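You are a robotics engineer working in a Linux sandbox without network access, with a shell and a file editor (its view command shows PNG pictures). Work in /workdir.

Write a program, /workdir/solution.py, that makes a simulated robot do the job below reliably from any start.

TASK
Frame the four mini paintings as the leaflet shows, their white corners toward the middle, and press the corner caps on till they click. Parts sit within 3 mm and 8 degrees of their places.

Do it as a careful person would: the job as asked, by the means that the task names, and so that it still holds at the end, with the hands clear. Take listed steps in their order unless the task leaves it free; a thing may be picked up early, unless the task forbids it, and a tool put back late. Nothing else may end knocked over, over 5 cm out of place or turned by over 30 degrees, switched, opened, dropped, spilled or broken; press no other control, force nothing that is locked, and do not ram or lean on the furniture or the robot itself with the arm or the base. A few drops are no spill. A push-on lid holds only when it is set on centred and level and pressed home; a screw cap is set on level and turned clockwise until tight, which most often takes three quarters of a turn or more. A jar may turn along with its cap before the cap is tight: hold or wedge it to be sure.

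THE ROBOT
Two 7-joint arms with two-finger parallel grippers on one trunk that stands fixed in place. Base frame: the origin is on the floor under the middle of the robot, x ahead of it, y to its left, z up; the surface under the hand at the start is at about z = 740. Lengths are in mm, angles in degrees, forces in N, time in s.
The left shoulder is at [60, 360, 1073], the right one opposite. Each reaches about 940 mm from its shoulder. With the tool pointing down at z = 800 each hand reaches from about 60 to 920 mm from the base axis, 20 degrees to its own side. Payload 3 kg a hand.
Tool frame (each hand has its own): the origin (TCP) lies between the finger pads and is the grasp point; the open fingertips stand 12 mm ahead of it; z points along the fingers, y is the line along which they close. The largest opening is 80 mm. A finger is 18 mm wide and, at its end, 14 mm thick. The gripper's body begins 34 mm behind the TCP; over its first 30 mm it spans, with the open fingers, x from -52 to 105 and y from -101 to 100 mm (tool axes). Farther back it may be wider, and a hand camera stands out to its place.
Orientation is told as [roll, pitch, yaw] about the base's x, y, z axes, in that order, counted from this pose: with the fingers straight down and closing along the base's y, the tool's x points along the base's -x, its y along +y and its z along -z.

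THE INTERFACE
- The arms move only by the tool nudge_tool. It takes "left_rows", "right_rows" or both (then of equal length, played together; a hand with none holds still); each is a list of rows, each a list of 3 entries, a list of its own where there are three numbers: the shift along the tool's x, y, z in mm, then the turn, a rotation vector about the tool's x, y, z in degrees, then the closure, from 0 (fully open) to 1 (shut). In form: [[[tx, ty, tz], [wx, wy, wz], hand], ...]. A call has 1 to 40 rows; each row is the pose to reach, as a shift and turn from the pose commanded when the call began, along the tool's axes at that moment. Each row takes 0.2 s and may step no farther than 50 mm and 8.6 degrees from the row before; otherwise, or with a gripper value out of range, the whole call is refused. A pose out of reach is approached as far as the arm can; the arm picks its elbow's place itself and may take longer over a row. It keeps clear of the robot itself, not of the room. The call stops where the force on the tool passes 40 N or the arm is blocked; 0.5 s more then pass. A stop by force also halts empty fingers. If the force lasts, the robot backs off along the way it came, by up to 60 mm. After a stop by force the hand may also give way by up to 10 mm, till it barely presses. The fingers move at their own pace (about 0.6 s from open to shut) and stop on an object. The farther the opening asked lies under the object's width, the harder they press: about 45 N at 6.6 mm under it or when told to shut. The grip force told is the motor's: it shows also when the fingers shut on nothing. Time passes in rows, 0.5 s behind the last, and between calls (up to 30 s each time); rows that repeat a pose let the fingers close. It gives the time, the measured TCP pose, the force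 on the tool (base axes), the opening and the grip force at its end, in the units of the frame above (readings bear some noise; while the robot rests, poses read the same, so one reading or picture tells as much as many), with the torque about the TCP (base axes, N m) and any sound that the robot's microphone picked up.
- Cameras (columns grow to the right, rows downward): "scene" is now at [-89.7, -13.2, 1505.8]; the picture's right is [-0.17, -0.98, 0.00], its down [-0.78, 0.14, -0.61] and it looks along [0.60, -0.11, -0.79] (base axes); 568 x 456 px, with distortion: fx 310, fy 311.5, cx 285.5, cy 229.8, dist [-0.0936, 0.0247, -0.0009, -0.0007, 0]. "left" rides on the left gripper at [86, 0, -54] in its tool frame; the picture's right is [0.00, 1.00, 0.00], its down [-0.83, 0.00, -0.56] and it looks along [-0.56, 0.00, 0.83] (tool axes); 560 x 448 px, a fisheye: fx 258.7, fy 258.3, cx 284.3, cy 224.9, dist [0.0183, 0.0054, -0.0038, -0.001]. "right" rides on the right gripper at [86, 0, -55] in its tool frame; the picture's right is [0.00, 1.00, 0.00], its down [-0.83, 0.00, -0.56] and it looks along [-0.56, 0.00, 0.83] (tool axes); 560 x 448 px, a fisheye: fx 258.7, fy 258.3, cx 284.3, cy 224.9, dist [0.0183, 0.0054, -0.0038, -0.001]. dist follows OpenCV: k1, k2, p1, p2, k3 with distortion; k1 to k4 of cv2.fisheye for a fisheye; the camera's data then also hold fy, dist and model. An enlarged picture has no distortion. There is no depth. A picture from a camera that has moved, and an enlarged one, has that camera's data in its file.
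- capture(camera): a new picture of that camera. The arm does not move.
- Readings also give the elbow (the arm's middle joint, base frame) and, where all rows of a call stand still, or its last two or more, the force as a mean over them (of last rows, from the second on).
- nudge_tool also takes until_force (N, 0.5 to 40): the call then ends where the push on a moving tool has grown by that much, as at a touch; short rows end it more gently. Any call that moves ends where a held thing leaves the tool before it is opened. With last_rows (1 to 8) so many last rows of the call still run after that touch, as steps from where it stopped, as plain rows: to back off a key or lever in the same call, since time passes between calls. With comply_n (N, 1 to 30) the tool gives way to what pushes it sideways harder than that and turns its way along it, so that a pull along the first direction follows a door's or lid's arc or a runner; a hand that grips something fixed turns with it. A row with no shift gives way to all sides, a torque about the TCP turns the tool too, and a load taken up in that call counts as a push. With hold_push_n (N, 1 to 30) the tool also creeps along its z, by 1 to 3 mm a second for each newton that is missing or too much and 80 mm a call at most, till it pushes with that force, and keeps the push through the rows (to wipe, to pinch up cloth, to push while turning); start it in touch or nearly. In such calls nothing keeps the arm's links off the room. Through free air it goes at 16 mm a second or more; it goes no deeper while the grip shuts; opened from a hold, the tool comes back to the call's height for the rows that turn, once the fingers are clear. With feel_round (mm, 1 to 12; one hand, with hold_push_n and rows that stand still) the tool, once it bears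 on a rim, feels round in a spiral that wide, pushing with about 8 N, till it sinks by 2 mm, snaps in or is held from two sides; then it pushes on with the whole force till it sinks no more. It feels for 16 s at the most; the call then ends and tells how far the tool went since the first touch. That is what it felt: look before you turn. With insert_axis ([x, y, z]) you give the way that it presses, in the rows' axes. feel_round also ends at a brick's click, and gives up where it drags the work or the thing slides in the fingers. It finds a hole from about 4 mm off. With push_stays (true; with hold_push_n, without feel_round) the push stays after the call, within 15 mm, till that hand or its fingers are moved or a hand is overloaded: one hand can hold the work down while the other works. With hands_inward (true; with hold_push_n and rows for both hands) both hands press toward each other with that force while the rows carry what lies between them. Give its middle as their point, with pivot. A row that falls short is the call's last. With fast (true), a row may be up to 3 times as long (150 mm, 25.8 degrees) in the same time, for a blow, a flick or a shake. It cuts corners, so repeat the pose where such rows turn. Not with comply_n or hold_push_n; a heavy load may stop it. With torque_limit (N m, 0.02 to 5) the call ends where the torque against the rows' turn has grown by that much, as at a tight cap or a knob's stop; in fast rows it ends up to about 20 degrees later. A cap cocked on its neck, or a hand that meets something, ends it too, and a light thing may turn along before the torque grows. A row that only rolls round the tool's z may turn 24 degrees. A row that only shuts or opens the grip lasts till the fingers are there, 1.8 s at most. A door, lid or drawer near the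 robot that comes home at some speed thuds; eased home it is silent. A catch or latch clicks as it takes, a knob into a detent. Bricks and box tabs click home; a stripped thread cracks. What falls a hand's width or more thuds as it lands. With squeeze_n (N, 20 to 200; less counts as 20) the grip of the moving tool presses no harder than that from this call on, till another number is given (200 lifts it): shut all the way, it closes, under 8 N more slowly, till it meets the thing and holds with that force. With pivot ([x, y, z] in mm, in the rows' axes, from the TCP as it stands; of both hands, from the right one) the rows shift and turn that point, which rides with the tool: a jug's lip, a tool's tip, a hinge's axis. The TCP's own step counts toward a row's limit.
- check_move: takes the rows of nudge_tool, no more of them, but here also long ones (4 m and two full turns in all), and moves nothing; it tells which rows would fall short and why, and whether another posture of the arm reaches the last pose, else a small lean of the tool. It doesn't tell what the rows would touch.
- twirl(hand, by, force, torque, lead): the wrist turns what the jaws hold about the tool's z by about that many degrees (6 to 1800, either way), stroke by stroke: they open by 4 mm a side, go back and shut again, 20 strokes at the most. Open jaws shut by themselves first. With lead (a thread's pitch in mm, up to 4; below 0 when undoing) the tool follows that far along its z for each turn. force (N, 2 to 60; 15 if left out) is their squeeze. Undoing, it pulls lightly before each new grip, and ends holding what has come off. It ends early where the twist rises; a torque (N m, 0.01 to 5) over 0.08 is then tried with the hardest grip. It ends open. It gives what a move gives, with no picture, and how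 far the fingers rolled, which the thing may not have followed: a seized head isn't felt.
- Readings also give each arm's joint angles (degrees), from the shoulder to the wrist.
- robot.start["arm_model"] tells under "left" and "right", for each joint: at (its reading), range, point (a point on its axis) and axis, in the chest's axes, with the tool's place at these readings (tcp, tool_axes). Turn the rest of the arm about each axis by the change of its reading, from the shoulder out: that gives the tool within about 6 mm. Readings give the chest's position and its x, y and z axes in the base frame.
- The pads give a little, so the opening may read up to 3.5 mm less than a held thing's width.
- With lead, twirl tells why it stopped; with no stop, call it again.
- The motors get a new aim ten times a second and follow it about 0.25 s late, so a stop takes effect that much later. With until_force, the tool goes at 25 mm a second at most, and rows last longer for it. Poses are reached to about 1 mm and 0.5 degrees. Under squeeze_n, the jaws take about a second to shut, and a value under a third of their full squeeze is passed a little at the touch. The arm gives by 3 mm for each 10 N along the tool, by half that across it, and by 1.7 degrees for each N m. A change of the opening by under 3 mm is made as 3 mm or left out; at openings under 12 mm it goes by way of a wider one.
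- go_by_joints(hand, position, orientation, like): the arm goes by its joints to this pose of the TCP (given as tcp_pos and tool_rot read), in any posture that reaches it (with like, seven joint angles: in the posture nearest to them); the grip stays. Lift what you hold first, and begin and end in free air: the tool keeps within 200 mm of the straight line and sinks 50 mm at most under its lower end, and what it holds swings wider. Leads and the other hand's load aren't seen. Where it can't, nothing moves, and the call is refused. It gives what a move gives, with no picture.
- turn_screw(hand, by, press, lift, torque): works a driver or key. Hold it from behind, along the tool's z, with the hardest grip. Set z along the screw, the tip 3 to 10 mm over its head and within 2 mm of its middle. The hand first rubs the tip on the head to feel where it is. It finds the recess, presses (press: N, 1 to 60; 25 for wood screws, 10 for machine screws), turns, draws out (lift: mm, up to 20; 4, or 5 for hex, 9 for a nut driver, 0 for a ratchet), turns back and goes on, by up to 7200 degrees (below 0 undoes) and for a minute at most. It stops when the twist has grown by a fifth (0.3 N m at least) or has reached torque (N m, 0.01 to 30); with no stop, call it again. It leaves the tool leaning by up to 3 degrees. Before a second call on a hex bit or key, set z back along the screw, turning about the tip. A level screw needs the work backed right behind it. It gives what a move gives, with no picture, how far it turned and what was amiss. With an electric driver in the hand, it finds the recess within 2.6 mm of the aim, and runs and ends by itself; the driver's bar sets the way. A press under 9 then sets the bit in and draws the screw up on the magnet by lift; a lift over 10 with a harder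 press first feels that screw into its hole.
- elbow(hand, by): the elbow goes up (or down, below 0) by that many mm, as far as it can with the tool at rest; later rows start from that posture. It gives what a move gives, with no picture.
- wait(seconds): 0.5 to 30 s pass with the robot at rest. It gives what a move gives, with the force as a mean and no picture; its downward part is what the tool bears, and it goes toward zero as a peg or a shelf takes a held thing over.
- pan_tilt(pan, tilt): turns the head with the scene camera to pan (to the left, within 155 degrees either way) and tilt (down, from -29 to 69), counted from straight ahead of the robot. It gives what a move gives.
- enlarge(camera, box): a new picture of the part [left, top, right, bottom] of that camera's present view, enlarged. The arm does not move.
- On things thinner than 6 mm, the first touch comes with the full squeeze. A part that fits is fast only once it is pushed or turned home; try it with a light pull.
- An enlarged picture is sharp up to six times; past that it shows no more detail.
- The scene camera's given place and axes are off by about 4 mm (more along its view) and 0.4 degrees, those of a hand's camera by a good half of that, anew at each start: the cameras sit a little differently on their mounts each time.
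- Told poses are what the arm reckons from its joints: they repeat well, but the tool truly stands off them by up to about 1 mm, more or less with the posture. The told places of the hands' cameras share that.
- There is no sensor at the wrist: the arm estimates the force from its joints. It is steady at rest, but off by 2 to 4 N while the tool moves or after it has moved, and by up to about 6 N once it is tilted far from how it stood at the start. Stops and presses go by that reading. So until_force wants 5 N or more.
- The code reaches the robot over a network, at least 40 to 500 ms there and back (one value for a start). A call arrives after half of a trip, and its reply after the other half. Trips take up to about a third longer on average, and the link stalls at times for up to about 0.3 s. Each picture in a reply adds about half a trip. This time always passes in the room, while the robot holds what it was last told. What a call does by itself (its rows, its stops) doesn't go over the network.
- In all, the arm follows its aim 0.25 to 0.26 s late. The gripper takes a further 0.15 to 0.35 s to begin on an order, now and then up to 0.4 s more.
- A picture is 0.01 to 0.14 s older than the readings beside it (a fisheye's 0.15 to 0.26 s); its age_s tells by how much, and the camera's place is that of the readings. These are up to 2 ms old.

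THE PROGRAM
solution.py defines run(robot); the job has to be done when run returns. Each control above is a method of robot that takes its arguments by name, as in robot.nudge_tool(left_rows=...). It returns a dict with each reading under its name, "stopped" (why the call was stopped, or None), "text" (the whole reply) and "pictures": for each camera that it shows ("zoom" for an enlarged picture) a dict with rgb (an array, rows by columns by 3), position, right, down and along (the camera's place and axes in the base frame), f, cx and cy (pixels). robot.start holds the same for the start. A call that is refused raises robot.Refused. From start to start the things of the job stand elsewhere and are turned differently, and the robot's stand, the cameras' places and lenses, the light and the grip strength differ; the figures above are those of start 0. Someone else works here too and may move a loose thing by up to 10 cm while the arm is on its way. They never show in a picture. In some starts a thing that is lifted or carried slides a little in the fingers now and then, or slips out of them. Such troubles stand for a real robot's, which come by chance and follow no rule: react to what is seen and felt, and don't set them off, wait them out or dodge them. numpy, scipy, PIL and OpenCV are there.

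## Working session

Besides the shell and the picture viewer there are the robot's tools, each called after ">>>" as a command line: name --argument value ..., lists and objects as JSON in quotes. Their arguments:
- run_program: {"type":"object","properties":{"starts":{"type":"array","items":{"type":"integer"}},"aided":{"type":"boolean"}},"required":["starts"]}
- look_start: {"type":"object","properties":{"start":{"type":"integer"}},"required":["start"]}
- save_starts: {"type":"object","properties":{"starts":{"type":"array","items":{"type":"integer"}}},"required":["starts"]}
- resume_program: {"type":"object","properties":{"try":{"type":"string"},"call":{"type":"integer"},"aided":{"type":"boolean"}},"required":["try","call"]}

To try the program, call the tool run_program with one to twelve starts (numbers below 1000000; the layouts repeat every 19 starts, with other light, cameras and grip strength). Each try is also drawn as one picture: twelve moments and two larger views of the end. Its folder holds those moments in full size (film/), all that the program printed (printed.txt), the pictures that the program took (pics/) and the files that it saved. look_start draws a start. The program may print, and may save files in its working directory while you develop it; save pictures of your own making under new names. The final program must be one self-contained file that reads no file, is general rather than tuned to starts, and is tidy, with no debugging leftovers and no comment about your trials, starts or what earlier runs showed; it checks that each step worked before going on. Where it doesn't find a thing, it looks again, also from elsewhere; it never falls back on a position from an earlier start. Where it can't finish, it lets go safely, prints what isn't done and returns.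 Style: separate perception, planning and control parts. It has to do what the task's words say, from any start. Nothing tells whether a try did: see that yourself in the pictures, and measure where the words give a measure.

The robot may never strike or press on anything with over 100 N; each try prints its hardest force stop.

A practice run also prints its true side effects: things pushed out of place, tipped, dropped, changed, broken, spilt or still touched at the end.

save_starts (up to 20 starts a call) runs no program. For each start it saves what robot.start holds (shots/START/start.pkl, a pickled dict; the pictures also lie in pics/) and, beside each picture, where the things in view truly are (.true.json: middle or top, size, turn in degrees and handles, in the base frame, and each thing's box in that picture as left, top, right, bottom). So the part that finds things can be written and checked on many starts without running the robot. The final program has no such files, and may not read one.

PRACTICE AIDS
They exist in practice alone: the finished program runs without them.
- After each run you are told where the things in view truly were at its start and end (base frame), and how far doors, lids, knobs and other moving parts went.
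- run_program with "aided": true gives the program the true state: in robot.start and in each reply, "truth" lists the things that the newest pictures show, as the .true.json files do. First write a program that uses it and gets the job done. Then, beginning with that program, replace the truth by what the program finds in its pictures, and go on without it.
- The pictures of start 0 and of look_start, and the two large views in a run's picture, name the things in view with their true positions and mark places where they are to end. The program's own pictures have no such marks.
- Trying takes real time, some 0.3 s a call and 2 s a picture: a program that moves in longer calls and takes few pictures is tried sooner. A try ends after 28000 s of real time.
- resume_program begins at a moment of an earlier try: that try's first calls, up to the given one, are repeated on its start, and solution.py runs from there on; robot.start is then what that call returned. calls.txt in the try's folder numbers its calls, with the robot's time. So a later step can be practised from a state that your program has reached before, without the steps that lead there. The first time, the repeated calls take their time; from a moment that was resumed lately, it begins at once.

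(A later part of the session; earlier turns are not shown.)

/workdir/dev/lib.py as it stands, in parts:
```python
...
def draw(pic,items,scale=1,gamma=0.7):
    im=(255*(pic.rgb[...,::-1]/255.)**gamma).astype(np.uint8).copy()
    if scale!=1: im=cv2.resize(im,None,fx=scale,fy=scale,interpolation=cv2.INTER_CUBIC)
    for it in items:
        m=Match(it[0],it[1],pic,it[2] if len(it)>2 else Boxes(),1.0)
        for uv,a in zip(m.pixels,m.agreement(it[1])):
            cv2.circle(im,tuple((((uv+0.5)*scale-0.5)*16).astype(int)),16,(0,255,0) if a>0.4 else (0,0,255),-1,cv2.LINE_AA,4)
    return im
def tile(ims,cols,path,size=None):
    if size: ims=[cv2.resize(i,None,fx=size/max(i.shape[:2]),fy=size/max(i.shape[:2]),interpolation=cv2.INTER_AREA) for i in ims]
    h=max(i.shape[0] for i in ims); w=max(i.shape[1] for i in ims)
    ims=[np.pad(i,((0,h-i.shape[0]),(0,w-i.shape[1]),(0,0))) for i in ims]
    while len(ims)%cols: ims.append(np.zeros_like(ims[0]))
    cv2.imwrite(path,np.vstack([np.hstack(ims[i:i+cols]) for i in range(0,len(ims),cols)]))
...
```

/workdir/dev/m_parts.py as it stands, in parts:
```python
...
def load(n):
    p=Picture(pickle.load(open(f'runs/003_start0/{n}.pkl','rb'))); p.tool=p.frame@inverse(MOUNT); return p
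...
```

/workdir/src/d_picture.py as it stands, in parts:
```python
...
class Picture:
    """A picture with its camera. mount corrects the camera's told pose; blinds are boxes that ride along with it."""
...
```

>>> run_program --starts '[10,11,12,13,14,15,16,17,18]' --aided true

```text
start 10: the program ran to its end; ended at 7 s after 16 calls; force stops 0; side effects: none; picture: runs/005_start10/film.png
truly, at the start (base frame, mm): spacer block middle [297.0, 233.0, 756.0], turned 94.0 degrees; teal mini painting middle [447.0, -213.0, 766.0], turned -75.0 degrees; spacer block middle [410.0, -402.0, 762.0], turned -97.0 degrees; pink mini painting middle [627.0, 166.0, 766.0], turned 69.0 degrees; spacer block middle [368.0, 133.0, 768.0], turned -117.0 degrees; blue mini painting middle [600.0, -220.0, 766.0], turned -90.0 degrees; spacer block middle [340.0, -249.0, 768.0], turned -73.0 degrees; gold mini painting middle [463.0, 140.0, 766.0], turned 67.0 degrees; long rail middle [485.0, 240.0, 770.0], turned 0.0 degrees; short rail middle [485.0, -300.0, 770.0], turned 0.0 degrees; long rail middle [500.0, 356.0, 749.0], turned 176.0 degrees; short rail middle [574.0, -401.0, 767.0], turned -41.0 degrees; corner cap middle [352.0, -181.0, 765.0], turned 92.0 degrees; corner cap middle [334.0, -24.0, 765.0], turned 62.0 degrees; corner cap middle [317.0, 35.0, 747.0], turned -88.0 degrees; corner cap middle [374.0, -148.0, 765.0], turned 157.0 degrees
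truly, at the end (base frame, mm): spacer block middle [297.0, 233.0, 756.0], turned 94.0 degrees; teal mini painting middle [447.0, -213.0, 766.0], turned -75.0 degrees; spacer block middle [410.0, -402.0, 762.0], turned -97.0 degrees; pink mini painting middle [627.0, 166.0, 766.0], turned 69.0 degrees; spacer block middle [368.0, 133.0, 768.0], turned -117.0 degrees; blue mini painting middle [600.0, -220.0, 766.0], turned -90.0 degrees; spacer block middle [340.0, -249.0, 768.0], turned -73.0 degrees; gold mini painting middle [463.0, 140.0, 766.0], turned 67.0 degrees; long rail middle [485.0, 240.0, 770.0], turned 0.0 degrees; short rail middle [485.0, -300.0, 770.0], turned 0.0 degrees; long rail middle [500.0, 356.0, 749.0], turned 176.0 degrees; short rail middle [574.0, -401.0, 767.0], turned -41.0 degrees; corner cap middle [352.0, -181.0, 765.0], turned 92.0 degrees; corner cap middle [334.0, -24.0, 765.0], turned 62.0 degrees; corner cap middle [317.0, 35.0, 747.0], turned -88.0 degrees; corner cap middle [374.0, -148.0, 765.0], turned 157.0 degrees

start 11: the program ran to its end; ended at 12 s after 16 calls; force stops 0; side effects: none; picture: runs/005_start11/film.png
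truly, at the start (base frame, mm): spacer block middle [408.0, 438.0, 765.0], turned 134.0 degrees; teal mini painting middle [515.0, -120.0, 766.0], turned 90.0 degrees; spacer block middle [438.0, -120.0, 768.0], turned -94.0 degrees; pink mini painting middle [616.0, 245.0, 766.0], turned 108.0 degrees; spacer block middle [309.0, 173.0, 759.0], turned 84.0 degrees; blue mini painting middle [600.0, -120.0, 766.0], turned -90.0 degrees; spacer block middle [355.0, -201.0, 768.0], turned -101.0 degrees; gold mini painting middle [515.0, 260.0, 766.0], turned -90.0 degrees; long rail middle [485.0, 340.0, 770.0], turned 0.0 degrees; short rail middle [485.0, -200.0, 770.0], turned 0.0 degrees; long rail middle [560.0, 394.0, 770.0], turned 171.0 degrees; short rail middle [476.0, -310.0, 764.0], turned -153.0 degrees; corner cap middle [348.0, 370.0, 765.0], turned -89.0 degrees; corner cap middle [335.0, 73.0, 765.0], turned -66.0 degrees; corner cap middle [383.0, 113.0, 765.0], turned 52.0 degrees; corner cap middle [587.0, -64.0, 765.0], turned 92.0 degrees
truly, at the end (base frame, mm): spacer block middle [408.0, 438.0, 765.0], turned 134.0 degrees; teal mini painting middle [515.0, -120.0, 766.0], turned 90.0 degrees; spacer block middle [438.0, -120.0, 768.0], turned -94.0 degrees; pink mini painting middle [616.0, 245.0, 766.0], turned 108.0 degrees; spacer block middle [309.0, 173.0, 759.0], turned 84.0 degrees; blue mini painting middle [600.0, -120.0, 766.0], turned -90.0 degrees; spacer block middle [355.0, -201.0, 768.0], turned -101.0 degrees; gold mini painting middle [515.0, 260.0, 766.0], turned -90.0 degrees; long rail middle [485.0, 340.0, 770.0], turned 0.0 degrees; short rail middle [485.0, -200.0, 770.0], turned 0.0 degrees; long rail middle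 [560.0, 394.0, 770.0], turned 171.0 degrees; short rail middle [476.0, -310.0, 764.0], turned -153.0 degrees; corner cap middle [348.0, 370.0, 765.0], turned -89.0 degrees; corner cap middle [335.0, 73.0, 765.0], turned -66.0 degrees; corner cap middle [383.0, 113.0, 765.0], turned 52.0 degrees; corner cap middle [587.0, -64.0, 765.0], turned 92.0 degrees

start 12: the program ran to its end; ended at 12 s after 16 calls; force stops 0; side effects: none; picture: runs/005_start12/film.png
truly, at the start (base frame, mm): spacer block middle [388.0, 160.0, 768.0], turned -87.0 degrees; teal mini painting middle [465.0, -220.0, 766.0], turned 90.0 degrees; spacer block middle [388.0, -220.0, 768.0], turned -94.0 degrees; pink mini painting middle [550.0, 160.0, 766.0], turned 90.0 degrees; spacer block middle [266.0, 112.0, 764.0], turned -2.0 degrees; blue mini painting middle [550.0, -220.0, 766.0], turned -90.0 degrees; spacer block middle [320.0, -220.0, 768.0], turned -85.0 degrees; gold mini painting middle [465.0, 160.0, 766.0], turned -90.0 degrees; long rail middle [435.0, 240.0, 770.0], turned 0.0 degrees; short rail middle [435.0, -300.0, 770.0], turned 0.0 degrees; long rail middle [368.0, 285.0, 770.0], turned -175.0 degrees; short rail middle [435.0, -355.0, 770.0], turned 0.0 degrees; corner cap middle [284.0, 53.0, 765.0], turned -150.0 degrees; corner cap middle [325.0, 59.0, 765.0], turned 44.0 degrees; corner cap middle [316.0, -155.0, 765.0], turned 135.0 degrees; floater frame leaflet middle [760.0, -8.0, 873.0], turned -95.0 degrees
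truly, at the end (base frame, mm): spacer block middle [388.0, 160.0, 768.0], turned -87.0 degrees; teal mini painting middle [465.0, -220.0, 766.0], turned 90.0 degrees; spacer block middle [388.0, -220.0, 768.0], turned -94.0 degrees; pink mini painting middle [550.0, 160.0, 766.0], turned 90.0 degrees; spacer block middle [266.0, 112.0, 764.0], turned -2.0 degrees; blue mini painting middle [550.0, -220.0, 766.0], turned -90.0 degrees; spacer block middle [320.0, -220.0, 768.0], turned -85.0 degrees; gold mini painting middle [465.0, 160.0, 766.0], turned -90.0 degrees; long rail middle [435.0, 240.0, 770.0], turned 0.0 degrees; short rail middle [435.0, -300.0, 770.0], turned 0.0 degrees; long rail middle [368.0, 285.0, 770.0], turned -175.0 degrees; short rail middle [435.0, -355.0, 770.0], turned 0.0 degrees; corner cap middle [284.0, 53.0, 765.0], turned -150.0 degrees; corner cap middle [268.0, 153.0, 747.0], turned -89.0 degrees; corner cap middle [325.0, 59.0, 765.0], turned 44.0 degrees; corner cap middle [316.0, -155.0, 765.0], turned 135.0 degrees

start 13: the program ran to its end; ended at 7 s after 16 calls; force stops 0; side effects: none; picture: runs/005_start13/film.png
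truly, at the start (base frame, mm): spacer block middle [488.0, 310.0, 768.0], turned -87.0 degrees; teal mini painting middle [565.0, -70.0, 766.0], turned 90.0 degrees; spacer block middle [488.0, -70.0, 768.0], turned -94.0 degrees; pink mini painting middle [640.0, 291.0, 766.0], turned -90.0 degrees; spacer block middle [378.0, 135.0, 768.0], turned -159.0 degrees; blue mini painting middle [650.0, -70.0, 766.0], turned -90.0 degrees; spacer block middle [410.0, -90.0, 768.0], turned -157.0 degrees; gold mini painting middle [565.0, 310.0, 766.0], turned -90.0 degrees; long rail middle [472.0, 382.0, 770.0], turned 2.0 degrees; short rail middle [535.0, -150.0, 770.0], turned 0.0 degrees; long rail middle [535.0, 445.0, 770.0], turned 0.0 degrees; short rail middle [538.0, -269.0, 749.0], turned -5.0 degrees; corner cap middle [389.0, 438.0, 765.0], turned -101.0 degrees; corner cap middle [404.0, 83.0, 765.0], turned -73.0 degrees; corner cap middle [356.0, 300.0, 747.0], turned -130.0 degrees; corner cap middle [437.0, 30.0, 765.0], turned -86.0 degrees
truly, at the end (base frame, mm): spacer block middle [488.0, 310.0, 768.0], turned -87.0 degrees; teal mini painting middle [565.0, -70.0, 766.0], turned 90.0 degrees; spacer block middle [488.0, -70.0, 768.0], turned -94.0 degrees; pink mini painting middle [640.0, 291.0, 766.0], turned -90.0 degrees; spacer block middle [378.0, 135.0, 768.0], turned -159.0 degrees; blue mini painting middle [650.0, -70.0, 766.0], turned -90.0 degrees; spacer block middle [410.0, -90.0, 768.0], turned -157.0 degrees; gold mini painting middle [565.0, 310.0, 766.0], turned -90.0 degrees; long rail middle [472.0, 382.0, 770.0], turned 2.0 degrees; short rail middle [535.0, -150.0, 770.0], turned 0.0 degrees; long rail middle [535.0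, 445.0, 770.0], turned 0.0 degrees; short rail middle [538.0, -269.0, 749.0], turned -5.0 degrees; corner cap middle [389.0, 438.0, 765.0], turned -101.0 degrees; corner cap middle [404.0, 83.0, 765.0], turned -73.0 degrees; corner cap middle [356.0, 300.0, 747.0], turned -130.0 degrees; corner cap middle [437.0, 30.0, 765.0], turned -86.0 degrees

start 14: the program ran to its end; ended at 7 s after 16 calls; force stops 0; side effects: none; picture: runs/005_start14/film.png
truly, at the start (base frame, mm): spacer block middle [378.0, 314.0, 768.0], turned 59.0 degrees; teal mini painting middle [351.0, -258.0, 760.0], turned -167.0 degrees; spacer block middle [373.0, -73.0, 768.0], turned 91.0 degrees; pink mini painting middle [550.0, 310.0, 766.0], turned 90.0 degrees; spacer block middle [281.0, 253.0, 768.0], turned 149.0 degrees; blue mini painting middle [550.0, -70.0, 766.0], turned -90.0 degrees; spacer block middle [298.0, -146.0, 768.0], turned 141.0 degrees; gold mini painting middle [465.0, 310.0, 766.0], turned -90.0 degrees; long rail middle [435.0, 390.0, 770.0], turned 0.0 degrees; short rail middle [435.0, -150.0, 770.0], turned 0.0 degrees; long rail middle [435.0, 445.0, 770.0], turned 0.0 degrees; short rail middle [510.0, -250.0, 767.0], turned -146.0 degrees; corner cap middle [278.0, 322.0, 765.0], turned -8.0 degrees; corner cap middle [614.0, 144.0, 747.0], turned 67.0 degrees; corner cap middle [256.0, -79.0, 747.0], turned -86.0 degrees; corner cap middle [255.0, 111.0, 747.0], turned -10.0 degrees
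truly, at the end (base frame, mm): spacer block middle [378.0, 314.0, 768.0], turned 59.0 degrees; teal mini painting middle [351.0, -258.0, 760.0], turned -167.0 degrees; spacer block middle [373.0, -73.0, 768.0], turned 91.0 degrees; pink mini painting middle [550.0, 310.0, 766.0], turned 90.0 degrees; spacer block middle [281.0, 253.0, 768.0], turned 149.0 degrees; blue mini painting middle [550.0, -70.0, 766.0], turned -90.0 degrees; spacer block middle [298.0, -146.0, 768.0], turned 141.0 degrees; gold mini painting middle [465.0, 310.0, 766.0], turned -90.0 degrees; long rail middle [435.0, 390.0, 770.0], turned 0.0 degrees; short rail middle [435.0, -150.0, 770.0], turned 0.0 degrees; long rail middle [435.0, 445.0, 770.0], turned 0.0 degrees; short rail middle [510.0, -250.0, 767.0], turned -146.0 degrees; corner cap middle [278.0, 322.0, 765.0], turned -8.0 degrees; corner cap middle [614.0, 144.0, 747.0], turned 67.0 degrees; corner cap middle [256.0, -79.0, 747.0], turned -86.0 degrees; corner cap middle [255.0, 111.0, 747.0], turned -10.0 degrees

start 15: the program ran to its end; ended at 9 s after 16 calls; force stops 0; side effects: none; picture: runs/005_start15/film.png
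truly, at the start (base frame, mm): spacer block middle [419.0, 340.0, 768.0], turned -97.0 degrees; teal mini painting middle [515.0, -70.0, 766.0], turned 90.0 degrees; spacer block middle [436.0, -99.0, 768.0], turned -109.0 degrees; pink mini painting middle [587.0, 286.0, 766.0], turned 24.0 degrees; spacer block middle [299.0, 372.0, 756.0], turned -98.0 degrees; blue mini painting middle [587.0, -139.0, 766.0], turned 79.0 degrees; spacer block middle [341.0, -106.0, 768.0], turned -114.0 degrees; gold mini painting middle [498.0, 300.0, 766.0], turned -88.0 degrees; long rail middle [485.0, 390.0, 770.0], turned 0.0 degrees; short rail middle [468.0, -238.0, 770.0], turned 179.0 degrees; long rail middle [527.0, 487.0, 768.0], turned -23.0 degrees; short rail middle [485.0, -205.0, 770.0], turned 0.0 degrees; corner cap middle [352.0, 72.0, 765.0], turned 176.0 degrees; corner cap middle [343.0, -11.0, 765.0], turned -59.0 degrees; corner cap middle [373.0, 158.0, 765.0], turned 48.0 degrees; corner cap middle [387.0, -29.0, 765.0], turned 84.0 degrees
truly, at the end (base frame, mm): spacer block middle [419.0, 340.0, 768.0], turned -97.0 degrees; teal mini painting middle [515.0, -70.0, 766.0], turned 90.0 degrees; spacer block middle [436.0, -99.0, 768.0], turned -109.0 degrees; pink mini painting middle [587.0, 286.0, 766.0], turned 24.0 degrees; spacer block middle [299.0, 372.0, 756.0], turned -98.0 degrees; blue mini painting middle [587.0, -139.0, 766.0], turned 79.0 degrees; spacer block middle [341.0, -106.0, 768.0], turned -114.0 degrees; gold mini painting middle [498.0, 300.0, 766.0], turned -88.0 degrees; long rail middle [485.0, 390.0, 770.0], turned 0.0 degrees; short rail middle [468.0, -238.0, 770.0], turned 179.0 degrees; long rail middle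 [527.0, 487.0, 768.0], turned -23.0 degrees; short rail middle [485.0, -205.0, 770.0], turned 0.0 degrees; corner cap middle [352.0, 72.0, 765.0], turned 176.0 degrees; corner cap middle [343.0, -11.0, 765.0], turned -59.0 degrees; corner cap middle [373.0, 158.0, 765.0], turned 48.0 degrees; corner cap middle [387.0, -29.0, 765.0], turned 84.0 degrees

start 16: the program ran to its end; ended at 10 s after 16 calls; force stops 0; side effects: none; picture: runs/005_start16/film.png
truly, at the start (base frame, mm): spacer block middle [494.0, 176.0, 768.0], turned -61.0 degrees; teal mini painting middle [565.0, -170.0, 766.0], turned 90.0 degrees; spacer block middle [488.0, -170.0, 768.0], turned -94.0 degrees; pink mini painting middle [650.0, 210.0, 766.0], turned 90.0 degrees; spacer block middle [381.0, 205.0, 768.0], turned 50.0 degrees; blue mini painting middle [650.0, -170.0, 766.0], turned -90.0 degrees; spacer block middle [420.0, -170.0, 768.0], turned -85.0 degrees; gold mini painting middle [565.0, 210.0, 766.0], turned -90.0 degrees; long rail middle [535.0, 290.0, 770.0], turned 0.0 degrees; short rail middle [535.0, -250.0, 770.0], turned 0.0 degrees; long rail middle [552.0, 364.0, 770.0], turned -158.0 degrees; short rail middle [558.0, -372.0, 749.0], turned 1.0 degrees; corner cap middle [400.0, 274.0, 765.0], turned 163.0 degrees; corner cap middle [407.0, -54.0, 765.0], turned 87.0 degrees; corner cap middle [355.0, 11.0, 747.0], turned 101.0 degrees; corner cap middle [365.0, -59.0, 747.0], turned 143.0 degrees
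truly, at the end (base frame, mm): spacer block middle [494.0, 176.0, 768.0], turned -61.0 degrees; teal mini painting middle [565.0, -170.0, 766.0], turned 90.0 degrees; spacer block middle [488.0, -170.0, 768.0], turned -94.0 degrees; pink mini painting middle [650.0, 210.0, 766.0], turned 90.0 degrees; spacer block middle [381.0, 205.0, 768.0], turned 50.0 degrees; blue mini painting middle [650.0, -170.0, 766.0], turned -90.0 degrees; spacer block middle [420.0, -170.0, 768.0], turned -85.0 degrees; gold mini painting middle [565.0, 210.0, 766.0], turned -90.0 degrees; long rail middle [535.0, 290.0, 770.0], turned 0.0 degrees; short rail middle [535.0, -250.0, 770.0], turned 0.0 degrees; long rail middle [552.0, 364.0, 770.0], turned -158.0 degrees; short rail middle [558.0, -372.0, 749.0], turned 1.0 degrees; corner cap middle [400.0, 274.0, 765.0], turned 163.0 degrees; corner cap middle [407.0, -54.0, 765.0], turned 87.0 degrees; corner cap middle [355.0, 11.0, 747.0], turned 101.0 degrees; corner cap middle [365.0, -59.0, 747.0], turned 143.0 degrees

start 17: the program ran to its end; ended at 9 s after 16 calls; force stops 0; side effects: none; picture: runs/005_start17/film.png
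truly, at the start (base frame, mm): spacer block middle [378.0, 289.0, 768.0], turned -96.0 degrees; teal mini painting middle [429.0, -121.0, 766.0], turned 141.0 degrees; spacer block middle [309.0, -122.0, 768.0], turned -27.0 degrees; pink mini painting middle [568.0, 271.0, 766.0], turned -53.0 degrees; spacer block middle [307.0, 33.0, 768.0], turned 5.0 degrees; blue mini painting middle [550.0, -120.0, 766.0], turned -90.0 degrees; spacer block middle [303.0, -231.0, 768.0], turned -63.0 degrees; gold mini painting middle [465.0, 260.0, 766.0], turned -90.0 degrees; long rail middle [435.0, 340.0, 770.0], turned 0.0 degrees; short rail middle [519.0, -203.0, 770.0], turned -3.0 degrees; long rail middle [535.0, 397.0, 770.0], turned -10.0 degrees; short rail middle [530.0, -271.0, 770.0], turned -2.0 degrees; corner cap middle [281.0, 236.0, 765.0], turned 57.0 degrees; corner cap middle [605.0, 111.0, 747.0], turned 95.0 degrees; corner cap middle [325.0, 203.0, 765.0], turned -85.0 degrees; corner cap middle [326.0, -52.0, 765.0], turned 109.0 degrees
truly, at the end (base frame, mm): spacer block middle [378.0, 289.0, 768.0], turned -96.0 degrees; teal mini painting middle [429.0, -121.0, 766.0], turned 141.0 degrees; spacer block middle [309.0, -122.0, 768.0], turned -27.0 degrees; pink mini painting middle [568.0, 271.0, 766.0], turned -53.0 degrees; spacer block middle [307.0, 33.0, 768.0], turned 5.0 degrees; blue mini painting middle [550.0, -120.0, 766.0], turned -90.0 degrees; spacer block middle [303.0, -231.0, 768.0], turned -63.0 degrees; gold mini painting middle [465.0, 260.0, 766.0], turned -90.0 degrees; long rail middle [435.0, 340.0, 770.0], turned 0.0 degrees; short rail middle [519.0, -203.0, 770.0], turned -3.0 degrees; long rail middle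 [535.0, 397.0, 770.0], turned -10.0 degrees; short rail middle [530.0, -271.0, 770.0], turned -2.0 degrees; corner cap middle [281.0, 236.0, 765.0], turned 57.0 degrees; corner cap middle [605.0, 111.0, 747.0], turned 95.0 degrees; corner cap middle [325.0, 203.0, 765.0], turned -85.0 degrees; corner cap middle [326.0, -52.0, 765.0], turned 109.0 degrees

start 18: the program ran to its end; ended at 8 s after 16 calls; force stops 0; side effects: none; picture: runs/005_start18/film.png
truly, at the start (base frame, mm): spacer block middle [515.0, 248.0, 763.0], turned 111.0 degrees; teal mini painting middle [715.0, -220.0, 766.0], turned 90.0 degrees; spacer block middle [623.0, -203.0, 768.0], turned -81.0 degrees; pink mini painting middle [814.0, 135.0, 766.0], turned 149.0 degrees; spacer block middle [541.0, 100.0, 768.0], turned 29.0 degrees; blue mini painting middle [800.0, -220.0, 766.0], turned -90.0 degrees; spacer block middle [548.0, -240.0, 768.0], turned 61.0 degrees; gold mini painting middle [699.0, 182.0, 766.0], turned 89.0 degrees; long rail middle [685.0, 240.0, 770.0], turned 0.0 degrees; short rail middle [685.0, -300.0, 770.0], turned 0.0 degrees; long rail middle [766.0, 303.0, 770.0], turned -165.0 degrees; short rail middle [700.0, -386.0, 770.0], turned -166.0 degrees; corner cap middle [518.0, -67.0, 747.0], turned 82.0 degrees; corner cap middle [518.0, -108.0, 747.0], turned 99.0 degrees; corner cap middle [538.0, 195.0, 765.0], turned 105.0 degrees; corner cap middle [578.0, 169.0, 765.0], turned -89.0 degrees
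truly, at the end (base frame, mm): spacer block middle [515.0, 248.0, 763.0], turned 111.0 degrees; teal mini painting middle [715.0, -220.0, 766.0], turned 90.0 degrees; spacer block middle [623.0, -203.0, 768.0], turned -81.0 degrees; pink mini painting middle [814.0, 135.0, 766.0], turned 149.0 degrees; spacer block middle [541.0, 100.0, 768.0], turned 29.0 degrees; blue mini painting middle [800.0, -220.0, 766.0], turned -90.0 degrees; spacer block middle [548.0, -240.0, 768.0], turned 61.0 degrees; gold mini painting middle [699.0, 182.0, 766.0], turned 89.0 degrees; long rail middle [685.0, 240.0, 770.0], turned 0.0 degrees; short rail middle [685.0, -300.0, 770.0], turned 0.0 degrees; long rail middle [766.0, 303.0, 770.0], turned -165.0 degrees; short rail middle [700.0, -386.0, 770.0], turned -166.0 degrees; corner cap middle [518.0, -108.0, 747.0], turned 99.0 degrees; corner cap middle [538.0, 195.0, 765.0], turned 105.0 degrees; corner cap middle [578.0, 169.0, 765.0], turned -89.0 degrees; floater frame leaflet middle [989.0, -125.0, 873.0], turned -86.0 degrees
```

```bash
cd /workdir && mkdir -p data && for s in $(seq 0 9); do cp runs/004_start$s/shots.pkl data/survey$s.pkl; done; for s in $(seq 10 18); do cp runs/005_start$s/shots.pkl data/survey$s.pkl; done; cat > dev/t.py <<'E'
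exec(open('dev/lib.py').read())
ims=[]
for s in (10,12,18):
    S=pickle.load(open(f'data/survey{s}.pkl','rb'))
    for n in ('v1_left','v1_right','v2_left','v2_right'): ims.append(draw(Picture(S[n]),[]))
tile(ims,4,'v/a.png',500)
ims=[]
for s in range(9,19):
    S=pickle.load(open(f'data/survey{s}.pkl','rb')); ims.append(draw(Picture(S['leaf']),[]))
tile(ims,5,'v/b.png',380)
E
python3 dev/t.py
```

```text
(no output)
```

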